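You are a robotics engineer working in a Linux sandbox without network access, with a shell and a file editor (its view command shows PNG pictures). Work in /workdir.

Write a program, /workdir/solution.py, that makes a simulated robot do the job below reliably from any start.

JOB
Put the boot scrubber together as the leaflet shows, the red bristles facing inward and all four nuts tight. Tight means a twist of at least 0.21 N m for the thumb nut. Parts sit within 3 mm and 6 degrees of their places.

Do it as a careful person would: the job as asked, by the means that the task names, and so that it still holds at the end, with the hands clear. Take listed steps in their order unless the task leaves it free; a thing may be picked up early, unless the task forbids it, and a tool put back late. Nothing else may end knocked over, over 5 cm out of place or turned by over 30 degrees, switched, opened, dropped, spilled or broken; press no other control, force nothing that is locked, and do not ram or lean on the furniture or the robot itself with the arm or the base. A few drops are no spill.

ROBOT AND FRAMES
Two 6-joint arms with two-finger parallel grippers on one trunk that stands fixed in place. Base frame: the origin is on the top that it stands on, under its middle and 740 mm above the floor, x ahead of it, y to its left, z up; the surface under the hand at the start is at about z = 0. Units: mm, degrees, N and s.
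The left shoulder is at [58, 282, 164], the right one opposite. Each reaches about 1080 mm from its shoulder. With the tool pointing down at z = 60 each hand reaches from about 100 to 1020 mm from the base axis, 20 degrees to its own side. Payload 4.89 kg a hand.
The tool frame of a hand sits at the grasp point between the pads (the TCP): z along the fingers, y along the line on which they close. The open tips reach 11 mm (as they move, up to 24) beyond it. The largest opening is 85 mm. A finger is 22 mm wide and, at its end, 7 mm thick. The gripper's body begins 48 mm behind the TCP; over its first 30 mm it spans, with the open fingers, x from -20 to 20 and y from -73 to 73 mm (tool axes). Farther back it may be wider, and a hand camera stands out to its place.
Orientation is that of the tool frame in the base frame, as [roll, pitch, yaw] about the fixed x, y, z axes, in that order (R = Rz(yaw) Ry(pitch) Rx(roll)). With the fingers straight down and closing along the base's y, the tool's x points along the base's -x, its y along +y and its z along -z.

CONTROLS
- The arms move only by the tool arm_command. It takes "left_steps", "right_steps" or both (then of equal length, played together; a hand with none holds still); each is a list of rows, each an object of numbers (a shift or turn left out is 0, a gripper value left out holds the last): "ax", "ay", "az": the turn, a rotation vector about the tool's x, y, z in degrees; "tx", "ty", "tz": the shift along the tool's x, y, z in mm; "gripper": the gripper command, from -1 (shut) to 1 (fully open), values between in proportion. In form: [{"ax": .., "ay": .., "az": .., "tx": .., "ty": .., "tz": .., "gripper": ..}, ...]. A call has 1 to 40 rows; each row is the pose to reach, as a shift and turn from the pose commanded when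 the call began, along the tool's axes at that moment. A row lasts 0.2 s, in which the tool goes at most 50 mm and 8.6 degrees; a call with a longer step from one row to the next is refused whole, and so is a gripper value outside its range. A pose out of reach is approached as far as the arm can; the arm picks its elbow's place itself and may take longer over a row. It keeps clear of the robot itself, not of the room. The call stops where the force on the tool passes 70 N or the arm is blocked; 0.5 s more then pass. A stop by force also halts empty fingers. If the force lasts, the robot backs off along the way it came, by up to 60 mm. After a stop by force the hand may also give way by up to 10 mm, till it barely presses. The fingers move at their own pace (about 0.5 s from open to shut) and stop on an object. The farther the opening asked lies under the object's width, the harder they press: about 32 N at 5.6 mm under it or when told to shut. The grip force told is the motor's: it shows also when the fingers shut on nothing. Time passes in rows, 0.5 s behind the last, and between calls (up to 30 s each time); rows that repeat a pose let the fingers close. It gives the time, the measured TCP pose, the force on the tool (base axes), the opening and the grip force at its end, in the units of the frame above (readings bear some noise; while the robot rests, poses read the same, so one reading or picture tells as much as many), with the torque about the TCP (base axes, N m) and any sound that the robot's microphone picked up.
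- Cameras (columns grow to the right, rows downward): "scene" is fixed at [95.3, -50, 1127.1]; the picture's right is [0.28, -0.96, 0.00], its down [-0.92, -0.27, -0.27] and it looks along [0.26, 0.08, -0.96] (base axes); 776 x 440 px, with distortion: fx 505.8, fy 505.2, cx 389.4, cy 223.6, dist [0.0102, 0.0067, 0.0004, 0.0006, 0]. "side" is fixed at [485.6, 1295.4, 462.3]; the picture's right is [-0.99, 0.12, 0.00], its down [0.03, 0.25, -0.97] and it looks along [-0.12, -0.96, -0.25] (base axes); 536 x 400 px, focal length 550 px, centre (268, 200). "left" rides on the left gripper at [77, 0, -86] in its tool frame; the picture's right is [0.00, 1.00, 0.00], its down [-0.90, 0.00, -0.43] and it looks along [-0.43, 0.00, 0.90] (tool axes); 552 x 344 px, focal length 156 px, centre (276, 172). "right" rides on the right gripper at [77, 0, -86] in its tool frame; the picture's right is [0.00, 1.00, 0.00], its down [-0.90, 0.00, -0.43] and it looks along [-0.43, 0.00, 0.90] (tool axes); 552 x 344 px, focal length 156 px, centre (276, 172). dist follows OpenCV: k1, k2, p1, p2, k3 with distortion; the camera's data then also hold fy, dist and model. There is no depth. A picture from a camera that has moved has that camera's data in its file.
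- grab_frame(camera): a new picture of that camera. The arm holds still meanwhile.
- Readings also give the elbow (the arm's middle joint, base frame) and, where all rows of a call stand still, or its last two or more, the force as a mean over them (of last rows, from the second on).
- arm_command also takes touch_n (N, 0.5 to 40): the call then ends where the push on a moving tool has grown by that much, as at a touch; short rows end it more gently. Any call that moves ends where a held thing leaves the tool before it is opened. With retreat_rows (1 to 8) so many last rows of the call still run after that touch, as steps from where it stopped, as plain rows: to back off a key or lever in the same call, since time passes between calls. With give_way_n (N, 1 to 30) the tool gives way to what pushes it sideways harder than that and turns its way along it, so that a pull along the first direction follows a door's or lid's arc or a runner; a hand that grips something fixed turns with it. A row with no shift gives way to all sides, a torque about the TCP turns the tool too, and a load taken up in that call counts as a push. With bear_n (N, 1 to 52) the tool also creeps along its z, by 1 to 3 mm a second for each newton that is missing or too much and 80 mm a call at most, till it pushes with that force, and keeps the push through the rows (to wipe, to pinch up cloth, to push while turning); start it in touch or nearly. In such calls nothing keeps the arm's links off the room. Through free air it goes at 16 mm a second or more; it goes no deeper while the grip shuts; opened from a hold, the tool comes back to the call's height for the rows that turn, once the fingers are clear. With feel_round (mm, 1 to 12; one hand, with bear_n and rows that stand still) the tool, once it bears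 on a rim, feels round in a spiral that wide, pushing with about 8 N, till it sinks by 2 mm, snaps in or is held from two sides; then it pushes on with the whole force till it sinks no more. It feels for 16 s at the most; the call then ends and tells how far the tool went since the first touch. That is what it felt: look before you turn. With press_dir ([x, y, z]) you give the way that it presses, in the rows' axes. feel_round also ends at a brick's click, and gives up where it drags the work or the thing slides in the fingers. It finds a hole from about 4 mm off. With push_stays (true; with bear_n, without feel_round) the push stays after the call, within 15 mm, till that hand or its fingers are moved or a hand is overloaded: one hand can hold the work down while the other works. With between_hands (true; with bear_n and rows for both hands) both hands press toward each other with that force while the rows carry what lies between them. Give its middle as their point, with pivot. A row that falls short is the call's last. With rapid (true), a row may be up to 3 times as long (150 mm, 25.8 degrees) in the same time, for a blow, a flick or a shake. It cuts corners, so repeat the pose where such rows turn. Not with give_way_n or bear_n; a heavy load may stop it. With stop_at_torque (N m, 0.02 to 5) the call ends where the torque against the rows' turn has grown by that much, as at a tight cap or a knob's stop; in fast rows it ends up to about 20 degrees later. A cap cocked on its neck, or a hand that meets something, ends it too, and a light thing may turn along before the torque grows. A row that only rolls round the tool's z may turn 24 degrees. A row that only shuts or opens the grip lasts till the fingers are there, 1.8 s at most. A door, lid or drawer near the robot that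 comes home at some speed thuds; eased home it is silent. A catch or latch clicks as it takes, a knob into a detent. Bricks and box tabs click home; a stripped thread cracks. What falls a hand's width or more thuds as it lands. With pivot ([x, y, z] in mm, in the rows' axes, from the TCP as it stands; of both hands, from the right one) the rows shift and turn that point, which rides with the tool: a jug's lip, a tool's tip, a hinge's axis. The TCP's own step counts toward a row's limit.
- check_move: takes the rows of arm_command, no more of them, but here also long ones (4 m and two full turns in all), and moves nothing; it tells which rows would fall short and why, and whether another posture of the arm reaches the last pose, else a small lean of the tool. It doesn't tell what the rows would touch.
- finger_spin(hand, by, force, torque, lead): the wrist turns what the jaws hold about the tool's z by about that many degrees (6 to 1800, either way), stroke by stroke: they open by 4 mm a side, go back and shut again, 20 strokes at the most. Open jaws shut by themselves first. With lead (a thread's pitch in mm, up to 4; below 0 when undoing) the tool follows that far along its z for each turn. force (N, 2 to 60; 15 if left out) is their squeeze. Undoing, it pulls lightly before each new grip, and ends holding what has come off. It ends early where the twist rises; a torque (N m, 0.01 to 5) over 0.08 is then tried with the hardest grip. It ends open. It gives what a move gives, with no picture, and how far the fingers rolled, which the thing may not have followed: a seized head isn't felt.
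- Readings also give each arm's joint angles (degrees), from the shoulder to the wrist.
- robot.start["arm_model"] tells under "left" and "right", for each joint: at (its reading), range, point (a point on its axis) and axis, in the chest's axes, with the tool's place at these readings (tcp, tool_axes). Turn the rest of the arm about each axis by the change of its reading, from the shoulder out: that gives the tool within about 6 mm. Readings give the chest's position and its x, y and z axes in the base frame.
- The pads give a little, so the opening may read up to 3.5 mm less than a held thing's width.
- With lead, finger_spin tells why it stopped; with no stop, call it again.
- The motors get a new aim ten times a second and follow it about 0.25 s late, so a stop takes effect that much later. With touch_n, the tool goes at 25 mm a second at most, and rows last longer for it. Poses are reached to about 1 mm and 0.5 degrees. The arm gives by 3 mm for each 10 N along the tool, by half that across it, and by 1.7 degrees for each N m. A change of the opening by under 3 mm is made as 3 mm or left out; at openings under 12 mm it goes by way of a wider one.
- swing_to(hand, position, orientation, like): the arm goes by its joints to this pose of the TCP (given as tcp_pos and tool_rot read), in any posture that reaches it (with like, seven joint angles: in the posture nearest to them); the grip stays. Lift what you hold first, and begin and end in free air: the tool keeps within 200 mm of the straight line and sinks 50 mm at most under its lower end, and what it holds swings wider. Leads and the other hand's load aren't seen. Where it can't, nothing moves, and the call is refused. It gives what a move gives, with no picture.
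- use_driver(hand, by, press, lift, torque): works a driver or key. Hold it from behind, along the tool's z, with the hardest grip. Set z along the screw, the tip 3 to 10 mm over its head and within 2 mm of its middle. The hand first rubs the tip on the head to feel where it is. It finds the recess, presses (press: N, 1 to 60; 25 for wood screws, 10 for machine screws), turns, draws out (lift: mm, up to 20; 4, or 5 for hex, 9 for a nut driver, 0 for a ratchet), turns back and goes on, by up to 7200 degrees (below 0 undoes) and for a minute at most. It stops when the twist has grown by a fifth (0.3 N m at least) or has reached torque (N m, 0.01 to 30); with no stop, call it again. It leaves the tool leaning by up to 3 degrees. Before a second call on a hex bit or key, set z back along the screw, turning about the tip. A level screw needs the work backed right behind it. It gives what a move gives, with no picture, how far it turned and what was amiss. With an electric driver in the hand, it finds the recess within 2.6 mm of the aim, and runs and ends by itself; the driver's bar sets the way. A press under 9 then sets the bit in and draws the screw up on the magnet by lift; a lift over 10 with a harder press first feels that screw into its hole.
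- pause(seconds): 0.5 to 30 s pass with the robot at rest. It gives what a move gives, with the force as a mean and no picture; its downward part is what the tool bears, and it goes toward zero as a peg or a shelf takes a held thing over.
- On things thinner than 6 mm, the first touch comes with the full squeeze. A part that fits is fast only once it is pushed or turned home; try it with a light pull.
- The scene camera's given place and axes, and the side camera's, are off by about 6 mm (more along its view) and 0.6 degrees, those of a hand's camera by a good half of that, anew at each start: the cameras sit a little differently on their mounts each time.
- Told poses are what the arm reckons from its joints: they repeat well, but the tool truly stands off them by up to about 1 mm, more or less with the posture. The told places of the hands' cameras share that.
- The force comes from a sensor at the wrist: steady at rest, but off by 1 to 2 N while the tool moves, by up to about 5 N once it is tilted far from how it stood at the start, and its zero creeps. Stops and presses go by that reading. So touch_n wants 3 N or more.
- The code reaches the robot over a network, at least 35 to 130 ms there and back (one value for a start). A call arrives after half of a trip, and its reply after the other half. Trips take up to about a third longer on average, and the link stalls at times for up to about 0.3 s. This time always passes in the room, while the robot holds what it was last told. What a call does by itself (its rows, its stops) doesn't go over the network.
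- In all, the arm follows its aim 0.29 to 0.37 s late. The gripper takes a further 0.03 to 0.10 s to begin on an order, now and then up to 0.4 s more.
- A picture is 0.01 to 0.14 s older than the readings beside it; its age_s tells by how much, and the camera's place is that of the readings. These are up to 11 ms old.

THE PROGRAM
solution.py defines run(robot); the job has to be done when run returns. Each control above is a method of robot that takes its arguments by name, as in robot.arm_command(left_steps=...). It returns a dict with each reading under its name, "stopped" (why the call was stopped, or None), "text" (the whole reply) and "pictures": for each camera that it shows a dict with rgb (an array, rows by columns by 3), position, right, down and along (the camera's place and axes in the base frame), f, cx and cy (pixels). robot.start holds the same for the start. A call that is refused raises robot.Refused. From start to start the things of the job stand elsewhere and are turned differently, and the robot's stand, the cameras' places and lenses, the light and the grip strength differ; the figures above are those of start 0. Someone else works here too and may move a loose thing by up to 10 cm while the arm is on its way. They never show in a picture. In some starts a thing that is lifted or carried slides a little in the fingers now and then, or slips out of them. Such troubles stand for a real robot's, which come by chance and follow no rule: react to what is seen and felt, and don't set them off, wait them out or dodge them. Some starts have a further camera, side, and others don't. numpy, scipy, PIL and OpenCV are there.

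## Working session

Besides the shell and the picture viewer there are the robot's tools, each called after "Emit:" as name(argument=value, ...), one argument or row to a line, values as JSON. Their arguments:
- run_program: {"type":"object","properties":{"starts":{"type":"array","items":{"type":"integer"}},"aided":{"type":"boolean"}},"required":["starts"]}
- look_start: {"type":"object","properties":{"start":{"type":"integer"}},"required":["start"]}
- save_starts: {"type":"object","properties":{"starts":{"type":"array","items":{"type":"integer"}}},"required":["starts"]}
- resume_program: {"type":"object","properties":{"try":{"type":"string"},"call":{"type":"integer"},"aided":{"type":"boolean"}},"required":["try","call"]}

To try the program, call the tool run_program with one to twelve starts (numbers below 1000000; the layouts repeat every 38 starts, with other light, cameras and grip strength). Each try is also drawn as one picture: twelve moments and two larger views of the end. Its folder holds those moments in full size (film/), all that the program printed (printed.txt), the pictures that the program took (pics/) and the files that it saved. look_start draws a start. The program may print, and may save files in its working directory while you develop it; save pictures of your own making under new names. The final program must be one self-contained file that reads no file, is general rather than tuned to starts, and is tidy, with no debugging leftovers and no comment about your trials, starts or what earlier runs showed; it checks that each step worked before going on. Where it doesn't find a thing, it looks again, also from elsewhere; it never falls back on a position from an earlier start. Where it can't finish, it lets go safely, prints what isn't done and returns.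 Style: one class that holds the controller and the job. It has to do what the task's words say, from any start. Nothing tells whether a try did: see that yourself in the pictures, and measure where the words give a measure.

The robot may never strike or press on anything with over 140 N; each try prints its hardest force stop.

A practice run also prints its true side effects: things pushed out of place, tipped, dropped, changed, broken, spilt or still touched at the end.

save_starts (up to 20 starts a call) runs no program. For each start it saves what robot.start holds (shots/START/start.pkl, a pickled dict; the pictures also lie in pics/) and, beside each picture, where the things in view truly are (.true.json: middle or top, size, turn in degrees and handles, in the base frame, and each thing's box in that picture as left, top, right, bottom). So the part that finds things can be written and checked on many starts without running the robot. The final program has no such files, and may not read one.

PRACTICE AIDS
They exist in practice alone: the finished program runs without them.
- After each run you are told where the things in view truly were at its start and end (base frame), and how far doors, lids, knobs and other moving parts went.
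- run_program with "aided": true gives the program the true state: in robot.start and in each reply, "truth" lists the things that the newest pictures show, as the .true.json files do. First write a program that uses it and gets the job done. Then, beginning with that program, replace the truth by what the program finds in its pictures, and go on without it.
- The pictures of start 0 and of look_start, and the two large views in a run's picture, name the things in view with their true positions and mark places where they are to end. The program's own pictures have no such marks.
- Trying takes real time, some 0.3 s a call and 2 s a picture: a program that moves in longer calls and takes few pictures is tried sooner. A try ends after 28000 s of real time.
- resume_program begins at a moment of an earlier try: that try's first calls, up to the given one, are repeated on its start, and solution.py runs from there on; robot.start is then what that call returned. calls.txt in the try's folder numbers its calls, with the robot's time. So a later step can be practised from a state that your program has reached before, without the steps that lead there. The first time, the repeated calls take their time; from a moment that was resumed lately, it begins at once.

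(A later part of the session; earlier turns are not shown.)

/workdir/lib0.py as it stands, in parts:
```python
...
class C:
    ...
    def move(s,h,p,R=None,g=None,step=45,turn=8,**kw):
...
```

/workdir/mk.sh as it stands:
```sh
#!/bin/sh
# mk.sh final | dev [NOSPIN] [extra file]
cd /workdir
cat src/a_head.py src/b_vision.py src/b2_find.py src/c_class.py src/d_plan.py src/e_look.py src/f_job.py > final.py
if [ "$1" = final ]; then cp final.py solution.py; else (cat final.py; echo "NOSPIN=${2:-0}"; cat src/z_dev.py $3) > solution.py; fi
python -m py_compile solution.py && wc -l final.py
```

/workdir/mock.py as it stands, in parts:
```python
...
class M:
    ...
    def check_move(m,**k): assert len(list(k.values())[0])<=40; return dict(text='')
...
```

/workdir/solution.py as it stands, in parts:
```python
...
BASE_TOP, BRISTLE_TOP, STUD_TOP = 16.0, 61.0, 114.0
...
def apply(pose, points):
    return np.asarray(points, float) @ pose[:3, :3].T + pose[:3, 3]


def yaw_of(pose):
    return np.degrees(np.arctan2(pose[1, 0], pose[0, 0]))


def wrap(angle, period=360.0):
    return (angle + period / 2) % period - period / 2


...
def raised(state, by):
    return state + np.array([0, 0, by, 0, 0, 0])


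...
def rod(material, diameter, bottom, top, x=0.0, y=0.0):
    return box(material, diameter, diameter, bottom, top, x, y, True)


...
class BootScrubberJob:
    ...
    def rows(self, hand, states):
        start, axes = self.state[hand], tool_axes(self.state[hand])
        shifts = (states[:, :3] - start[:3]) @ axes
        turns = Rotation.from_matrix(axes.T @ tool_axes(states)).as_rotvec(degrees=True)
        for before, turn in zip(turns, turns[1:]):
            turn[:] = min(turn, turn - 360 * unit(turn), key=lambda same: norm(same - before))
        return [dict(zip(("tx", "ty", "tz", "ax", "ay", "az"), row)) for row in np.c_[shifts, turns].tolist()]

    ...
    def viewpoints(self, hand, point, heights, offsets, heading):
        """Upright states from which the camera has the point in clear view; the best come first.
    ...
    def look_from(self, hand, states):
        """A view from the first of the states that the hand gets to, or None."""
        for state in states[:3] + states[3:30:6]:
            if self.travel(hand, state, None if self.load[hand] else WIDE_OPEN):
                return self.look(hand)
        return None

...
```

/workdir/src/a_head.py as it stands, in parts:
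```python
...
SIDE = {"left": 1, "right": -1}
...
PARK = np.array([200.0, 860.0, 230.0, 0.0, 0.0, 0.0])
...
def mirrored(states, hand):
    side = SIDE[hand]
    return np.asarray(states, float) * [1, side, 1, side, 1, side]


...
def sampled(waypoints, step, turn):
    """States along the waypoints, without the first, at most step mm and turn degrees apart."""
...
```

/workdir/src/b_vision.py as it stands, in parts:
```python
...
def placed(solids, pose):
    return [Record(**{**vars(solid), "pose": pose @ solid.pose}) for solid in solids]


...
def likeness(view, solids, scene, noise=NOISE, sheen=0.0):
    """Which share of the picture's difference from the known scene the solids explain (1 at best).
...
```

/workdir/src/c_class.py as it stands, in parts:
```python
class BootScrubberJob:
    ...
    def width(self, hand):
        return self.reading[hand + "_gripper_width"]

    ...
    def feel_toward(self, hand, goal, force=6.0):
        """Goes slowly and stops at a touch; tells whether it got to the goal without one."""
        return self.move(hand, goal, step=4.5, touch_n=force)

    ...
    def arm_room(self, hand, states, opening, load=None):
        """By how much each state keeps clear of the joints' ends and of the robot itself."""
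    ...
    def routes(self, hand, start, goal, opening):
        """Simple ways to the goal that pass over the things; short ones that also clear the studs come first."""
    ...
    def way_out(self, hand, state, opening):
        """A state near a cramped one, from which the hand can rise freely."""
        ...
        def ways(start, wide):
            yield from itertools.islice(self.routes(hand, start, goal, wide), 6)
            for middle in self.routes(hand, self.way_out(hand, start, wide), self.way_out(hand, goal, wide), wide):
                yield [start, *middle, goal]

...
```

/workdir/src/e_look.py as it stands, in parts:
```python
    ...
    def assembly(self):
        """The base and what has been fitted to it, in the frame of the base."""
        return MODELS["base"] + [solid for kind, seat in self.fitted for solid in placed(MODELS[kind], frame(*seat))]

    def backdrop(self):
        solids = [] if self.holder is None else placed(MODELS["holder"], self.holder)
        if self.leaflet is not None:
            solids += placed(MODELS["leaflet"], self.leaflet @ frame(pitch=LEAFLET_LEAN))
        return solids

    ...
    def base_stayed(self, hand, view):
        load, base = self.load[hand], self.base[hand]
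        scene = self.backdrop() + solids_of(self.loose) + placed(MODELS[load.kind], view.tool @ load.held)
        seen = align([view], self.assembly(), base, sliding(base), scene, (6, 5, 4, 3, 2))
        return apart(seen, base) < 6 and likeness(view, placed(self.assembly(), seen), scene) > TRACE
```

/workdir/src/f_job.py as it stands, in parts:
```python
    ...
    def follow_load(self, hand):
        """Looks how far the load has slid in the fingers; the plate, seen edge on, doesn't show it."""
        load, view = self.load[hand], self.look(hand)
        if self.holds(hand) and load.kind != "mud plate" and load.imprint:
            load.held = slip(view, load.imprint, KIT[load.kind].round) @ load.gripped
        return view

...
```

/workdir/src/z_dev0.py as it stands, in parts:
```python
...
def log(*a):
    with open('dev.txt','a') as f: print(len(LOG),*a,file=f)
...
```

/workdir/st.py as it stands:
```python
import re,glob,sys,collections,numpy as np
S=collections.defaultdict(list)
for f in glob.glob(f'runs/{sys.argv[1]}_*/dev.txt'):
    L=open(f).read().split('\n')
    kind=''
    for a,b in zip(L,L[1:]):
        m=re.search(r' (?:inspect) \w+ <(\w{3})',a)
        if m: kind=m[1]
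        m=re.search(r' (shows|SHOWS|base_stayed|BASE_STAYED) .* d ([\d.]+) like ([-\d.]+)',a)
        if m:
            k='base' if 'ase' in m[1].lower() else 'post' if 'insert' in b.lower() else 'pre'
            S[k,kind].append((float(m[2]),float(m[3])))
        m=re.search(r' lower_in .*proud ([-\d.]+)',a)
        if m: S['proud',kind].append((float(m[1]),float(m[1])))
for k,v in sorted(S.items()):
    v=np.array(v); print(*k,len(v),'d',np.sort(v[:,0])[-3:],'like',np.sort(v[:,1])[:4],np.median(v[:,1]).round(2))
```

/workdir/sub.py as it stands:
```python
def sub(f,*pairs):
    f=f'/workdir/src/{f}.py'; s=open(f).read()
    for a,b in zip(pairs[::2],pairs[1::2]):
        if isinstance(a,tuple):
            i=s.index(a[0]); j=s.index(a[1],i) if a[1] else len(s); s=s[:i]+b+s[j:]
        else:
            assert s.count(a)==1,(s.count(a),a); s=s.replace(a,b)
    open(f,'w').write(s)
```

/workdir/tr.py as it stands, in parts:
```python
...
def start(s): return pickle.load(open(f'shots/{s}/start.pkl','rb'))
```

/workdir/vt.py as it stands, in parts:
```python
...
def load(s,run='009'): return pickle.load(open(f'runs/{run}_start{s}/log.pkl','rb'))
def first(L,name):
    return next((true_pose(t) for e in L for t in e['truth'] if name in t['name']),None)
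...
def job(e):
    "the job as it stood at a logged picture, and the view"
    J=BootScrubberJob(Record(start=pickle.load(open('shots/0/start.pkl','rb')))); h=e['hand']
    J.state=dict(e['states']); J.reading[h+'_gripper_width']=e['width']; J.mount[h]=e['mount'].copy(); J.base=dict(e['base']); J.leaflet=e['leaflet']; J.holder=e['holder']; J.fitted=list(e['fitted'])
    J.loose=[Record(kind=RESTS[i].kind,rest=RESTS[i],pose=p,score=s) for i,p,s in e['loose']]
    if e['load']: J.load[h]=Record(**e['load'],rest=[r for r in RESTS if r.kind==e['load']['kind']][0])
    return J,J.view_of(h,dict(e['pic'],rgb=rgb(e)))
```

```bash
cd /workdir && sed -n '/^5[0-5] /p' runs/021_start111/dev.txt | cut -c1-220; tail -n 16 runs/021_start123/dev.txt | cut -c1-200; tail -n 14 runs/021_start123/calls.txt | tr '\n' ';'; sed -n '/^4[6-9] /p' runs/021_start123/dev.txt | cut -c1-200; python st.py '02[01]'; python - <<'E'
from vt import *
L=load(123,'021'); e=L[-1]; print(e['states']); J,v=job(e); J.state['right']=np.array([141,-58,169,28,0,0.]); J.loose=[]
for w in itertools.islice(J.routes('right',J.state['right'],mirrored(PARK,'right'),40),8): print(np.array(w)[1:,:4].round().tolist(), J.arm_room('right',sampled(w,10,5),40).min().round())
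print(J.arm_room('right',J.state['right'][None],40))
E
```

```text
50 323 shows left <> [454.8 223.9   6.   86.9] 3.50 True -> True d 0.9 like 0.90
51 332 pick left <mud3 [455 224  32] 87 0.90> (0 -106 16.00 0) -> True [455. 224. 124. -93.   0.   0.] w 4.8 direct True
52 338 follow_load left -> <> slid [0. 0. 0.] 0.0 w 4.8 true [ -0.5  -0.2 -20.3] tilt 1 yaw -92.0
52 338 base_stayed left <> -> True d 1.1 like 0.67
52 351 TEXT arm_command the left tool went since the first touch: [0.0, -3.7, -5.7] | stopped in row 3 (left hand): it sank and bears again, or is held from two sides; the commanded pose is now the measured one
53 353 follow_load left -> <> slid [ 0.  0. 20.] 0.0 w 4.8 true [-0.9  0.8 -1. ] tilt 6 yaw -92.0
53 355 LOWER_IN left (0 -106 16.00 0) 4 -> False proud 49.6 force [0.9, -0.1, -3.4]
54 357 follow_load left -> <> slid [ 0.  0. 20.] 0.0 w 4.8 true [0.2 0.8 0.1] tilt 4 yaw -92.0
54 357 base_stayed left <> -> True d 1.0 like 0.70
54 375 TEXT arm_command the left tool went since the first touch: [0.2, 0.3, -10.5] | stopped in row 3 (left hand): it sank and bears again, or is held from two sides; the commanded pose is now the measured one
54 375 lower_in left (0 -106 16.00 0) 6 -> True proud -0.4 force [0.5, -0.7, -1.4]
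55 378 shows left <> [116.7  74.9  16.  -92.1] 6.00 True -> True d 2.0 like 0.92
55 378 insert left (0 -106 16.00 0) -> True 
55 378 fit mud plate (0 -106 16.00 0) -> None 
112 1307 review 170 0.2s + -
112 1307 inspect right <thu11 [ 371 -424   10] 0 0.00> 0.00 -> <thu11 [ 371 -425   10] 0 0.92> true [-0.1 -0.1  0.4] tilt 0 yaw 132.0
113 1310 shows right <> [ 371.1 -424.9    0.1    0. ] 3.50 False -> True d 0.3 like 0.89
114 1319 pick right <thu11 [ 371 -425   10] 0 0.92> (-100 -58 105.50 0) -> True [ 371. -425.   97.    0.    0.   -0.] w 32.0 direct True
115 1324 follow_load right -> <> slid [-0.  0.  0.] 0.0 w 32.0 true [-0.8  0.2 -0.4] tilt 0 yaw 131.0
115 1324 base_stayed right <> -> True d 0.6 like 0.91
115 1328 lower_in right (-100 -58 105.50 0) 4 -> True proud -0.2 force [-0.2, 0.1, 2.2]
116 1331 shows right <> [141.1 -58.1 105.5  13. ] 6.00 False -> True d 0.6 like 0.88
116 1331 insert right (-100 -58 105.50 0) -> True 
116 1403 TEXT finger_spin fingers rolled: 990.0 | strokes: 7
116 1472 TEXT finger_spin fingers rolled: 990.0 | strokes: 7
116 1502 TEXT finger_spin fingers rolled: 186.0 | strokes: 4 | stopped: the twist at the wrist rose to the torque asked for
116 1504 tighten right (-100 -58 105.50 0) -> True 
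116 1504 fit thumb nut (-100 -58 105.50 0) -> None 
116 1504 NOWAY right [141. -58. 169.  28.  -0.   0.] [ 200. -860.  230.   -0.    0.   -0.] 2
116 1504 END 14 cpu 93
721 1406.2 s arm_command;722 1472.8 s finger_spin;723 1476.1 s arm_command;724 1502.8 s finger_spin;725 1504.2 s arm_command;726 1504.3 s check_move;727 1504.4 s check_move;728 1504.5 s check_move;729 1504.6 s check_move;730 1504.7 s check_move;731 1504.8 s check_move;732 1505.2 s check_move;733 1505.3 s check_move;734 1505.5 s check_move;46 293 review 240 1.8s + -
47 300 review 240 2.0s + -
48 315 review 240 3.2s + <spa6 [178 420  23] 0 0.76> -
48 315 NOWAY left [  66.  234.  163. -197.   -0.    0.] [253. 439. 135.  15.   0.   0.] 2
48 315 NOWAY left [  66.  234.  163. -197.   -0.    0.] [255. 420. 185.   0.   0.   0.] 2
48 315 NOWAY left [  66.  234.  163. -197.   -0.    0.] [253. 439. 185.  15.   0.   0.] 2
49 330 review 170 1.6s + -
49 330 inspect left <spa6 [178 420  23] 0 0.00> -15.00 -> <spa6 [179 420  23] 0 0.74> true [-1.7 -0.6 -0.2] tilt 0 yaw 58.0
base mud 25 d [1.3 2.1 2.3] like [0.67 0.68 0.68 0.69] 0.7
base sid 48 d [2.7 2.8 3.5] like [0.7  0.72 0.73 0.74] 0.82
base sol 72 d [2.8 2.9 4.1] like [0.31 0.34 0.36 0.37] 0.59
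base spa 96 d [2.9 3.  3.5] like [0.5  0.58 0.59 0.6 ] 0.75
base thu 95 d [2.5 2.9 3. ] like [0.58 0.58 0.59 0.61] 0.87
post mud 24 d [2.1 2.1 2.4] like [0.7  0.76 0.87 0.87] 0.91
post sid 48 d [2.5 2.5 2.6] like [0.89 0.9  0.9  0.9 ] 0.92
post sol 72 d [1.9 2.  2. ] like [0.75 0.76 0.78 0.79] 0.84
post spa 96 d [1.7 1.7 1.9] like [0.59 0.63 0.67 0.67] 0.81
post thu 95 d [1.9 2.2 2.4] like [0.68 0.78 0.78 0.79] 0.86
pre mud 24 d [1.  1.  1.4] like [0.83 0.86 0.87 0.87] 0.9
pre sid 51 d [0.8 0.9 0.9] like [0.9  0.9  0.91 0.92] 0.94
pre sol 96 d [3.  3.2 3.5] like [0.62 0.66 0.68 0.71] 0.86
pre spa 116 d [3.  4.4 8.5] like [-1.   -0.51  0.54  0.66] 0.91
pre thu 125 d [0.8 1.4 2.7] like [0.57 0.66 0.78 0.78] 0.9
proud mud 24 d [1.  1.  1.1] like [-0.4 -0.1 -0.1 -0.1] 0.55
proud sid 48 d [0.6 2.1 2.4] like [-2.1 -0.9 -0.5 -0.4] 0.0
proud sol 72 d [0.4 0.5 0.5] like [-1.3 -1.  -0.9 -0.9] -0.1
proud spa 96 d [1.1 1.4 6.4] like [-0.8 -0.4 -0.3 -0.3] 0.1
proud thu 95 d [0.8 1.2 1.4] like [-2.7 -2.2 -1.6 -1.2] -0.1
{'left': array([200., 860., 230.,   0.,   0.,   0.]), 'right': array([141.1, -58.4, 177.5,  -2. ,   0.1,   0.1])}
[[330.0, -650.0, 230.0, 14.0], [200.0, -860.0, 230.0, -0.0]] 17.0
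[[330.0, -650.0, 195.0, 14.0], [200.0, -860.0, 230.0, -0.0]] 13.0
[[330.0, -650.0, 260.0, 14.0], [200.0, -860.0, 230.0, -0.0]] 22.0
[[141.0, -58.0, 195.0, 28.0], [330.0, -650.0, 195.0, 14.0], [200.0, -860.0, 230.0, -0.0]] 15.0
[[330.0, -650.0, 260.0, 14.0], [200.0, -860.0, 260.0, 0.0], [200.0, -860.0, 230.0, -0.0]] 22.0
[[230.0, -130.0, 260.0, 14.0], [200.0, -860.0, 260.0, 0.0], [200.0, -860.0, 230.0, -0.0]] 10.0
[[330.0, -650.0, 330.0, 14.0], [200.0, -860.0, 230.0, -0.0]] 39.0
[[330.0, -200.0, 195.0, 14.0], [200.0, -860.0, 230.0, -0.0]] 62.0
[103.21]
```

```bash
cd /workdir && ./mk.sh final && cat >> solution.py <<'E'


def run(robot):
    J=BootScrubberJob(robot); h='right'
    print(robot.start['text']); print(J.state)
    for w in list(itertools.islice(J.routes(h,J.state[h],mirrored(PARK,h),40),9))[::4]+[[J.state[h],raised(J.state[h],100)]]:
        S=sampled(w,150.,45.); print(S.round().tolist()); print(robot.check_move(right_steps=J.rows(h,S))['text'])
E
```

```text
1473 final.py
```

Emit:
resume_program(
  try="021_start123",
  call=725,
  aided=true,
)

```text
start 123: the program ran to its end; ended at 1505 s after 4 calls; force stops 0; side effects: none; picture: runs/022_start123/film.png
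truly, at the start (base frame, mm): boot scrubber base middle [230.0, 1.0, 57.0], turned 13.0 degrees; sole brush middle [166.0, 199.0, 23.0], turned -20.0 degrees; sole brush middle [514.0, 394.0, 23.0], turned -168.0 degrees; sole brush middle [316.0, 223.0, 23.0], turned -97.0 degrees; mud plate middle [390.0, 235.0, 32.0], turned -90.0 degrees; side brush middle [315.0, -193.0, 18.0], turned -91.0 degrees; side brush middle [328.0, -281.0, 18.0], turned -79.0 degrees; spacer sleeve middle [177.0, 419.0, 23.0], turned 58.0 degrees; spacer sleeve middle [243.0, 291.0, 23.0], turned -70.0 degrees; spacer sleeve middle [276.0, 384.0, 23.0], turned 84.0 degrees; spacer sleeve middle [483.0, 304.0, 23.0], turned 178.0 degrees; thumb nut middle [139.0, -208.0, 10.0], turned -155.0 degrees; thumb nut middle [229.0, -425.0, 10.0], turned 129.0 degrees; thumb nut middle [458.0, -342.0, 10.0], turned 13.0 degrees; thumb nut middle [77.0, -195.0, 10.0], turned 89.0 degrees; leaflet middle [535.0, -52.0, 133.0], turned -87.0 degrees
truly, at the end (base frame, mm): boot scrubber base middle [230.0, 1.0, 57.0], turned 13.0 degrees; sole brush middle [238.0, -36.0, 39.0], turned 13.0 degrees; sole brush middle [224.0, 21.0, 39.0], turned -167.0 degrees; sole brush middle [211.0, 77.0, 39.0], turned -167.0 degrees; mud plate middle [250.0, -82.0, 42.0], turned -167.0 degrees; side brush middle [311.0, 41.0, 80.0], turned -167.0 degrees; side brush middle [139.0, 1.0, 80.0], turned 13.0 degrees; spacer sleeve middle [310.0, 100.0, 39.0], turned 51.0 degrees; spacer sleeve middle [115.0, 54.0, 39.0], turned -84.0 degrees; spacer sleeve middle [141.0, -58.0, 39.0], turned 98.0 degrees; spacer sleeve middle [336.0, -12.0, 39.0], turned -173.0 degrees; thumb nut middle [114.0, 55.0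, 107.0], turned 178.0 degrees; thumb nut middle [141.0, -58.0, 107.0], turned 102.0 degrees; thumb nut middle [335.0, -13.0, 107.0], turned -3.0 degrees; thumb nut middle [309.0, 100.0, 107.0], turned 66.0 degrees; leaflet middle [535.0, -52.0, 133.0], turned -87.0 degrees
time: 1504.2
left_tcp_pos: [202.1, 859.4, 229.4]
left_tool_rot: [180.0, 0.1, 179.7]
left_force: [0.6, -0.6, -0.3]
left_moment: [0.1, 0.06, 0.01]
left_gripper_width: 49.1
left_grip_force: 0.0
left_joint angles: [-89.0, -4.4, 0.0, 111.7, 107.3, 89.9, -89.3]
left_elbow: [66.0, 387.1, 588.0]
right_tcp_pos: [140.9, -58.1, 169.1]
right_tool_rot: [179.8, -0.3, -152.0]
right_force: [0.1, 0.0, 0.6]
right_moment: [-0.02, -0.01, -0.01]
right_gripper_width: 48.0
right_grip_force: 0.1
right_joint angles: [55.9, -15.1, 0.0, 129.6, 114.4, 89.6, 27.9]
right_elbow: [-8.0, -507.9, 573.9]
right joints allow a turn about the tool's z of: [140.0, -200.0]
chest position: [0.0, -0.2, 164.1]
chest axes: [[1.0, 0.0, 0.0], [0.0, 1.0, 0.0], [0.0, 0.0, 1.0]]
{'left': array([ 2.02100000e+02,  8.59400000e+02,  2.29400000e+02, -3.00000000e-01,
        1.00000000e-01,  7.00715953e-15]), 'right': array([140.9, -58.1, 169.1,  28. ,  -0.3,   0.2])}
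[[179.0, -176.0, 181.0, 25.0, -0.0, 0.0], [217.0, -295.0, 193.0, 22.0, -0.0, 0.0], [254.0, -413.0, 206.0, 20.0, -0.0, 0.0], [292.0, -532.0, 218.0, 17.0, -0.0, 0.0], [330.0, -650.0, 230.0, 14.0, 0.0, 0.0], [265.0, -755.0, 230.0, 7.0, 0.0, 0.0], [200.0, -860.0, 230.0, 0.0, 0.0, 0.0]]
right hand would fall short: row 3, 4, 5, 6, 7 (row 3: the arm would meet the robot's body; short by 8.0 mm and 0.0 degrees; another posture of the arm reaches the last pose)
[[179.0, -176.0, 187.0, 25.0, -0.0, 0.0], [217.0, -295.0, 205.0, 22.0, -0.0, 0.0], [254.0, -413.0, 224.0, 20.0, -0.0, 0.0], [292.0, -532.0, 242.0, 17.0, -0.0, 0.0], [330.0, -650.0, 260.0, 14.0, 0.0, 0.0], [265.0, -755.0, 260.0, 7.0, 0.0, 0.0], [200.0, -860.0, 260.0, 0.0, 0.0, 0.0], [200.0, -860.0, 230.0, 0.0, 0.0, 0.0]]
right hand would fall short: row 3, 4, 5, 6, 7, 8 (row 3: the arm would meet the robot's body; short by 8.0 mm and 0.0 degrees; another posture of the arm reaches the last pose)
[[235.0, -129.0, 200.0, 21.0, -0.0, 0.0], [330.0, -200.0, 230.0, 14.0, 0.0, 0.0], [304.0, -332.0, 230.0, 11.0, 0.0, 0.0], [278.0, -464.0, 230.0, 8.0, 0.0, 0.0], [252.0, -596.0, 230.0, 6.0, 0.0, 0.0], [226.0, -728.0, 230.0, 3.0, 0.0, 0.0], [200.0, -860.0, 230.0, 0.0, 0.0, 0.0]]
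every row is in reach
[[141.0, -58.0, 269.0, 28.0, -0.0, 0.0]]
every row is in reach
```

```bash
cd /workdir && python - <<'E'
from sub import sub
sub('c_class',
 '''    def routes(self, hand, start, goal, opening):
        """Simple ways to the goal that pass over the things; short ones that also clear the studs come first."""''',
 '''    def routes(self, hand, start, goal, opening, berth=0.0):
        """Simple ways to the goal that pass over the things; short ones that also clear the studs come first.

        berth: how much more room they give the robot itself between their ends.
        """''',
 '((330, 200), (400, 420), (230, 130), (330, 650))]','HUBS]',
 '''            if room.min() < min(8, room[0] - 1, room[-1] - 1):''',
 '''            if (room - berth * np.clip(np.minimum(*away) / 120 - 0.2, 0, 1)).min() < min(8, room[0] - 1, room[-1] - 1):''',
 ('            yield from itertools.islice(self.routes(hand, start, goal, wide), 6)','            rows = self.rows(hand, sampled([*way'),
 '''            for berth in (0, 20, 45):
                yield from itertools.islice(self.routes(hand, start, goal, wide, berth), 3)
            ends = [self.way_out(hand, end, wide) for end in (start, goal)]
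            for berth in (0, 35):
                yield from ([start, *middle, goal] for middle in itertools.islice(self.routes(hand, *ends, wide, berth), 3))

        for way in ways(self.state[hand], max(self.width(hand), opening or 0)):
''')
sub('a_head','WIDE_OPEN = 85.0\n','HUBS = [(330, 200), (400, 420), (230, 130), (330, 650)]\nWIDE_OPEN = 85.0\n')
sub('f_job',
 'if not self.feel_toward(hand, raised(states[i], -15), 4.0):','if not self.move(hand, raised(states[i], -15), step=2.2, touch_n=4.0):',
 '''        for reach in (4, 6, 9):
''','''        measured = False
        for reach in (4, 6, 9):
''',
 '''            if not self.base_stayed(hand, self.follow_load(hand)):
                before = self.base[hand]
''','''            if not (self.base_stayed(hand, self.follow_load(hand)) or measured):
                before, measured = self.base[hand], True
''')
E
python - <<'E'
from vt import *
import glob
L=load(123,'021'); e=L[-1]; J,v=job(e); J.state['right']=np.array([141,-58,169,28,0,0.]); J.loose=[]
for b in (0,20,45):
  t=time.time()
  for w in itertools.islice(J.routes('right',J.state['right'],mirrored(PARK,'right'),48,b),3): print(b,np.array(w)[1:,:4].round().tolist(), J.arm_room('right',sampled(w,10,5),40).min().round(),round(time.time()-t,1))
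o=[]
for d in sorted(glob.glob('runs/021_*/log.pkl')):
    L=pickle.load(open(d,'rb')); last=next(e for e in L if e['tag']=='inspect')
    for h in SIDE:
        sc=[]; m=next(e['mount'] for e in L[::-1] if e['hand']==h)
        for e in L:
            if e['tag'] in('locate_base','spot_base') and e['hand']==h:
                e['mount']=m; J,v=job(e); sc.append(likeness(v,placed(J.assembly(),last['base'][h]),J.backdrop()))
        o.append((round(float(np.median(sc)),2),round(float(max(sc)),2),len(sc)))
print(sorted(o))
E
```

```text
0 [[330.0, -650.0, 230.0, 14.0], [200.0, -860.0, 230.0, -0.0]] 17.0 0.0
0 [[330.0, -650.0, 195.0, 14.0], [200.0, -860.0, 230.0, -0.0]] 13.0 0.0
0 [[330.0, -650.0, 260.0, 14.0], [200.0, -860.0, 230.0, -0.0]] 22.0 0.1
20 [[330.0, -650.0, 330.0, 14.0], [200.0, -860.0, 230.0, -0.0]] 39.0 0.0
20 [[330.0, -200.0, 195.0, 14.0], [200.0, -860.0, 230.0, -0.0]] 62.0 0.1
20 [[330.0, -200.0, 230.0, 14.0], [200.0, -860.0, 230.0, -0.0]] 69.0 0.1
45 [[330.0, -200.0, 195.0, 14.0], [200.0, -860.0, 230.0, -0.0]] 62.0 0.0
45 [[330.0, -200.0, 230.0, 14.0], [200.0, -860.0, 230.0, -0.0]] 69.0 0.1
45 [[330.0, -200.0, 260.0, 14.0], [200.0, -860.0, 230.0, -0.0]] 76.0 0.1
[(0.48, 0.61, 7), (0.51, 0.63, 7), (0.6, 0.66, 7), (0.62, 0.68, 7), (0.62, 0.69, 7), (0.63, 0.7, 7), (0.64, 0.7, 7), (0.66, 0.7, 7), (0.67, 0.7, 7), (0.67, 0.76, 9), (0.68, 0.73, 7), (0.68, 0.73, 7), (0.69, 0.74, 7), (0.69, 0.76, 7), (0.7, 0.73, 7), (0.7, 0.73, 7), (0.7, 0.75, 7), (0.71, 0.76, 7), (0.71, 0.76, 7), (0.71, 0.77, 7), (0.71, 0.78, 7), (0.73, 0.83, 7), (0.74, 0.76, 7), (0.74, 0.81, 7)]
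```

```bash
cd /workdir && ./mk.sh final && python - <<'E'
import ast,re,collections
s=open('final.py').read(); t=ast.parse(s)
words=collections.Counter(re.findall(r'[A-Za-z_]\w*',s))
names=[n.name for n in ast.walk(t) if isinstance(n,(ast.FunctionDef,ast.ClassDef))]+[n.id for n in ast.walk(t) if isinstance(n,ast.Name) and isinstance(n.ctx,ast.Store)]+[n.attr for n in ast.walk(t) if isinstance(n,ast.Attribute) and isinstance(n.ctx,ast.Store)]
print('once:',sorted({n for n in names if words[n]<2}))
for f in ast.walk(t):
    if isinstance(f,ast.FunctionDef):
        st={n.id for n in ast.walk(f) if isinstance(n,ast.Name) and isinstance(n.ctx,ast.Store)}|{a.arg for a in f.args.args}
        ld={n.id for n in ast.walk(f) if isinstance(n,ast.Name) and isinstance(n.ctx,ast.Load)}
        if st-ld-{'_','self'}: print(f.name,st-ld-{'_','self'})
print('classes',sum(isinstance(n,ast.ClassDef) for n in ast.walk(t)),'long',[(i+1,len(l)) for i,l in enumerate(s.split('\n')) if len(l)>130])
for m in re.findall(r'"(\w+)": \(',s): 
    if s.count(f'"{m}"')<2: print('material once',m)
E
grep -n "open(\|print(\|truth\|pickle\|#" final.py | grep -v -- "-----"
```

```text
1480 final.py
once: ['BRISTLE_TOP', '__init__']
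classes 1 long [(301, 133), (489, 132), (1052, 134), (1091, 134)]
material once bench
16:# The robot. The right arm is the mirror image of the left one.
28:# The kit, in the leaflet's order. size: the part's box; seats: x, y, z and turn in the frame of the
29:# base, whose origin is under the middle pocket; period: the turn after which it fits again; entry: the
30:# height of its underside where it first meets the base; proud: how high it may seem to sit when it is in.
218:# Things are found by drawing their models into a hand camera's view and shifting them until the
219:# drawing agrees with the picture. Colours are relative to the grey of the bench.
221:# Material: red, green, blue, and how much darker and brighter than that it may look.
229:# Red, green and blue are compared as brightness and two hues; brightness varies most and counts least.
645:def imprint(view, solids):
1273:        load.imprint = imprint(view, placed(MODELS[part.kind], view.tool @ held))
1476:                print(f"Stopped: {trouble}. Not fitted: {missing or 'nothing'}.")
```

```bash
cd /workdir && python - <<'E'
from sub import sub
sub('a_head','BASE_TOP, BRISTLE_TOP, STUD_TOP = 16.0, 61.0, 114.0','BASE_TOP, STUD_TOP = 16.0, 114.0')
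sub('b_vision','rod("brass", 19, 0, 6.5), rod("dark", 8','rod("brass", 19, 0, 6.5),\n                  rod("dark", 8',
 'tool=tool, focal=picture["f"], centre=','tool=tool, focal=picture["f"],\n                  centre=')
sub('b2_find','releases=[(0, 45), (0, -45)], extra=placed','releases=[(0, 45), (0, -45)],\n                    extra=placed')
sub('e_look',
 '''            views.append(self.look_from(hand, self.viewpoints(hand, apply(base, point), heights, offsets, wrap(yaw_of(base) + turn))))
''','''            states = self.viewpoints(hand, apply(base, point), heights, offsets, wrap(yaw_of(base) + turn))
            views.append(self.look_from(hand, states))
''','KIT[kind].size[2] / 2 for kind, seat in self.fitted if kind == part.kind]','KIT[kind].size[2] / 2\n                     for kind, seat in self.fitted if kind == part.kind]')
E
./mk.sh dev 0 && python mock.py 10 2>&1 | tail -5 && N=8 python ev.py m 10 | cut -c1-200 | tail -12; ./mk.sh final; cp solution.py old/final_a.py; tail -5 solution.py
```

```text
1485 final.py
Still running in the background as job /tmp/bash_jobs.1000/3674e9689685 (pid 2635).
```

```bash
cd /workdir && cat mock.py | head -46; head -8 /tmp/m10/dev.txt | cut -c1-200; tail -5 /tmp/m10/dev.txt | cut -c1-200; wc -l /tmp/m10/dev.txt
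```

```text
# kinematic stand-in with flat-shaded pictures, to catch plain errors: mock.py START [n:rest ...] drops the n-th lift into that rest
import sys,os,time
os.environ['OPENBLAS_NUM_THREADS']='1'
src=open('solution.py').read(); from tr import *
s=int(sys.argv[1]); T=truth(s); st=start(s); DROPS=dict(map(int,a.split(':')) for a in sys.argv[2:])
os.makedirs(f'/tmp/m{s}',exist_ok=True); os.chdir(f'/tmp/m{s}'); open('dev.txt','w'); exec(compile(src,'/workdir/solution.py','exec')); cv2.setNumThreads(1)
W=[Record(kind=t['name'],pose=true_pose(t)) for t in T if t['name'] in KIT]
B=[true_pose(t) for t in T if 'base' in t['name']][0]
FIX=placed(MODELS['base'],B)+sum([placed(MODELS['holder'],p.pose@frame(z=-6)) for p in W if p.kind=='mud plate'],[])
class M:
    Refused=ZeroDivisionError
    def __init__(m): m.start=st; m.r=dict(st,text='',stopped=None); m.held={}; m.n=0; m.spun=0
    def T(m,h): return frame(*m.r[h+'_tcp_pos'],*m.r[h+'_tool_rot'][::-1])
    def pause(m,seconds): return dict(m.r)
    def finger_spin(m,**k): m.spun+=1; return {**m.r,'fingers rolled':1000,'stopped':'rose to the torque' if m.spun%2==0 else None}
    def arm_command(m,left_steps=None,right_steps=None,**k):
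        h='left' if left_steps else 'right'; rows=left_steps or right_steps; assert 0<len(rows)<=40
        T0=prev=m.T(h); j=list(m.r[h+'_joint angles']); stop=None
        for q in rows:
            T1=nudged(T0,np.array([q.get(a,0) for a in('tx','ty','tz','ax','ay','az')])); j[6]+=SIDE[h]*wrap(yaw_of(T1)-yaw_of(prev))
            assert Rotation.from_matrix(T1[:3,:3]@prev[:3,:3].T).magnitude()<.15 and norm((T1-prev)[:3,3])<50; prev=T1
            if h in m.held:
                p,H=m.held[h]; p.pose=T1@H; low=corners_of(placed(MODELS[p.kind],p.pose))[:,2].min()
                fl=KIT[p.kind].seats[0][2] if min(apart(p.pose,B@frame(*x)) for x in KIT[p.kind].seats)<8 else 0
                if 'touch_n' in k and low<fl: T1[2,3]+=fl-low; p.pose=T1@H; stop="row's line"; break
                if m.n in DROPS and low>40:
                    p.pose=frame(p.pose[0,3]+10,p.pose[1,3]+15,0,yaw_of(p.pose)+7)@RESTS[DROPS.pop(m.n)].pose; del m.held[h]; m.r[h+'_gripper_width']=0; stop='left the tool'; break
        m.r[h+'_joint angles']=j; m.r[h+'_tcp_pos']=T1[:3,3]; m.r[h+'_tool_rot']=Rotation.from_matrix(T1[:3,:3]).as_euler('xyz',degrees=True); m.r['time']+=.6+.2*len(rows)
        if 'gripper' in rows[0]:
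            m.r[h+'_gripper_width']=(rows[0]['gripper']+1)*42.5
            if h in m.held:
                p=m.held.pop(h)[0]
                if not m.held and 10<tilt_of(p.pose)%90<80:
                    a=Rotation.from_matrix(p.pose[:3,:3]).as_euler('ZYX',degrees=True); p.pose=frame(*p.pose[:2,3],0,a[0],0,round(a[2]/90)*90); p.pose[2,3]-=corners_of(placed(MODELS[p.kind],p.pose))[:,2].min()
            p=min(W,key=lambda p:norm(middle_of(p)-T1[:3,3]))
            if rows[0]['gripper']==-1 and norm(middle_of(p)-T1[:3,3])<70:
                H=np.linalg.inv(T1)@p.pose; m.held[h]=(p,H); m.r[h+'_gripper_width']=KIT[p.kind].size[int(abs(H[1,:3]).argmax())]; m.n+=1
        return dict(m.r,stopped=stop)
    def grab_frame(m,camera):
        C=m.T(camera)@np.array([[0,-.9026,-.4305,77],[1,0,0,0],[0,-.4305,.9026,-86],[0,0,0,1]])
        px=np.dstack(np.meshgrid(np.arange(552),np.arange(344))); v=Record(told=C,mount=np.array([1,2,3,.3,.2,.1]),focal=156,centre=np.array([275.5,171.5])); v.rays=np.dstack([(px-v.centre)/156,np.ones((344,552))])
        f=cast(v,FIX+sum([placed(MODELS[p.kind],p.pose) for p in W],[]))[1]; c=np.array([x[:3] for x in MATERIALS.values()]); c[3:5]=1.6
        return dict(pictures={camera:dict(rgb=np.clip(blurred(c[f//3]*130,.7)+np.random.randn(344,552,3),0,255).astype(np.uint8),position=C[:3,3],right=C[:3,0],down=C[:3,1],along=C[:3,2],f=156,cx=276,cy=172)})
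    def check_move(m,**k): assert len(list(k.values())[0])<=40; return dict(text='')
run(M())
0 0 get_bearings -> None [210.4 154.6   0.  -96. ][557. 126.   0.   0.]
0 18 drag left [209.2 104.5  16. ] [ 27.  -41.8   0. ] -3 -> None 
1 32 drag left [207.8  99.5  16. ] [ 24.3 -39.4   0. ] -3 -> None 
2 45 drag left [207.7  99.4  16. ] [ 24.2 -39.3   0. ] -3 -> None 
3 46 NOWAY left [206. 150. 254.   0.  -0.  -0.] [200. 860. 230.   0.   0.   0.] 0
4 49 NOWAY left [206. 150. 254.   0.  -0.  -0.] [200. 860. 230.   0.   0.   0.] 0
5 51 NOWAY left [206. 150. 254.   0.  -0.  -0.] [200. 860. 230.   0.   0.   0.] 0
6 53 NOWAY left [206. 150. 254.   0.  -0.  -0.] [200. 860. 230.   0.   0.   0.] 0
54 262 pick left <sol0 [286 426  22] 94 0.99> (0 58 16.00 0) -> True [283. 467. 103. -86.  20.   0.] w 36 direct False
54 262 NOWAY left [283. 467. 103. -86.  20.   0.] [420. 198. 106. -90.  20.   0.] 0
54 262 NOWAY left [283. 467. 103. -86.  20.   0.] [408. 195. 106. -60.  20.   0.] 0
54 262 NOWAY left [283. 467. 103. -86.  20.   0.] [ 432.  195.  106. -120.   20.    0.] 0
54 262 NOWAY left [283. 467. 103. -86.  20.   0.] [ 440.  187.  106. -150.   20.    0.] 0
256 /tmp/m10/dev.txt
```

```bash
cd /workdir && kill -- -$(cat /tmp/bash_jobs.1000/3674e9689685/pid); sleep 1; ./mk.sh dev 0 && timeout 400 python mock.py 9 2>&1 | tail -5 && N=8 python ev.py m 9 | cut -c1-200 | tail -12; ./mk.sh final; cp solution.py old/final_a.py; tail -5 solution.py
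```

```text
1485 final.py
== m9
53 214 set_aside L -> True
62 255 set_aside L -> True
71 297 set_aside L -> True
105 478 set_aside R -> True
110 504 END 14 cpu 75
1485 final.py
                print(f"Stopped: {trouble}. Not fitted: {missing or 'nothing'}.")


def run(robot):
    BootScrubberJob(robot).run()
```

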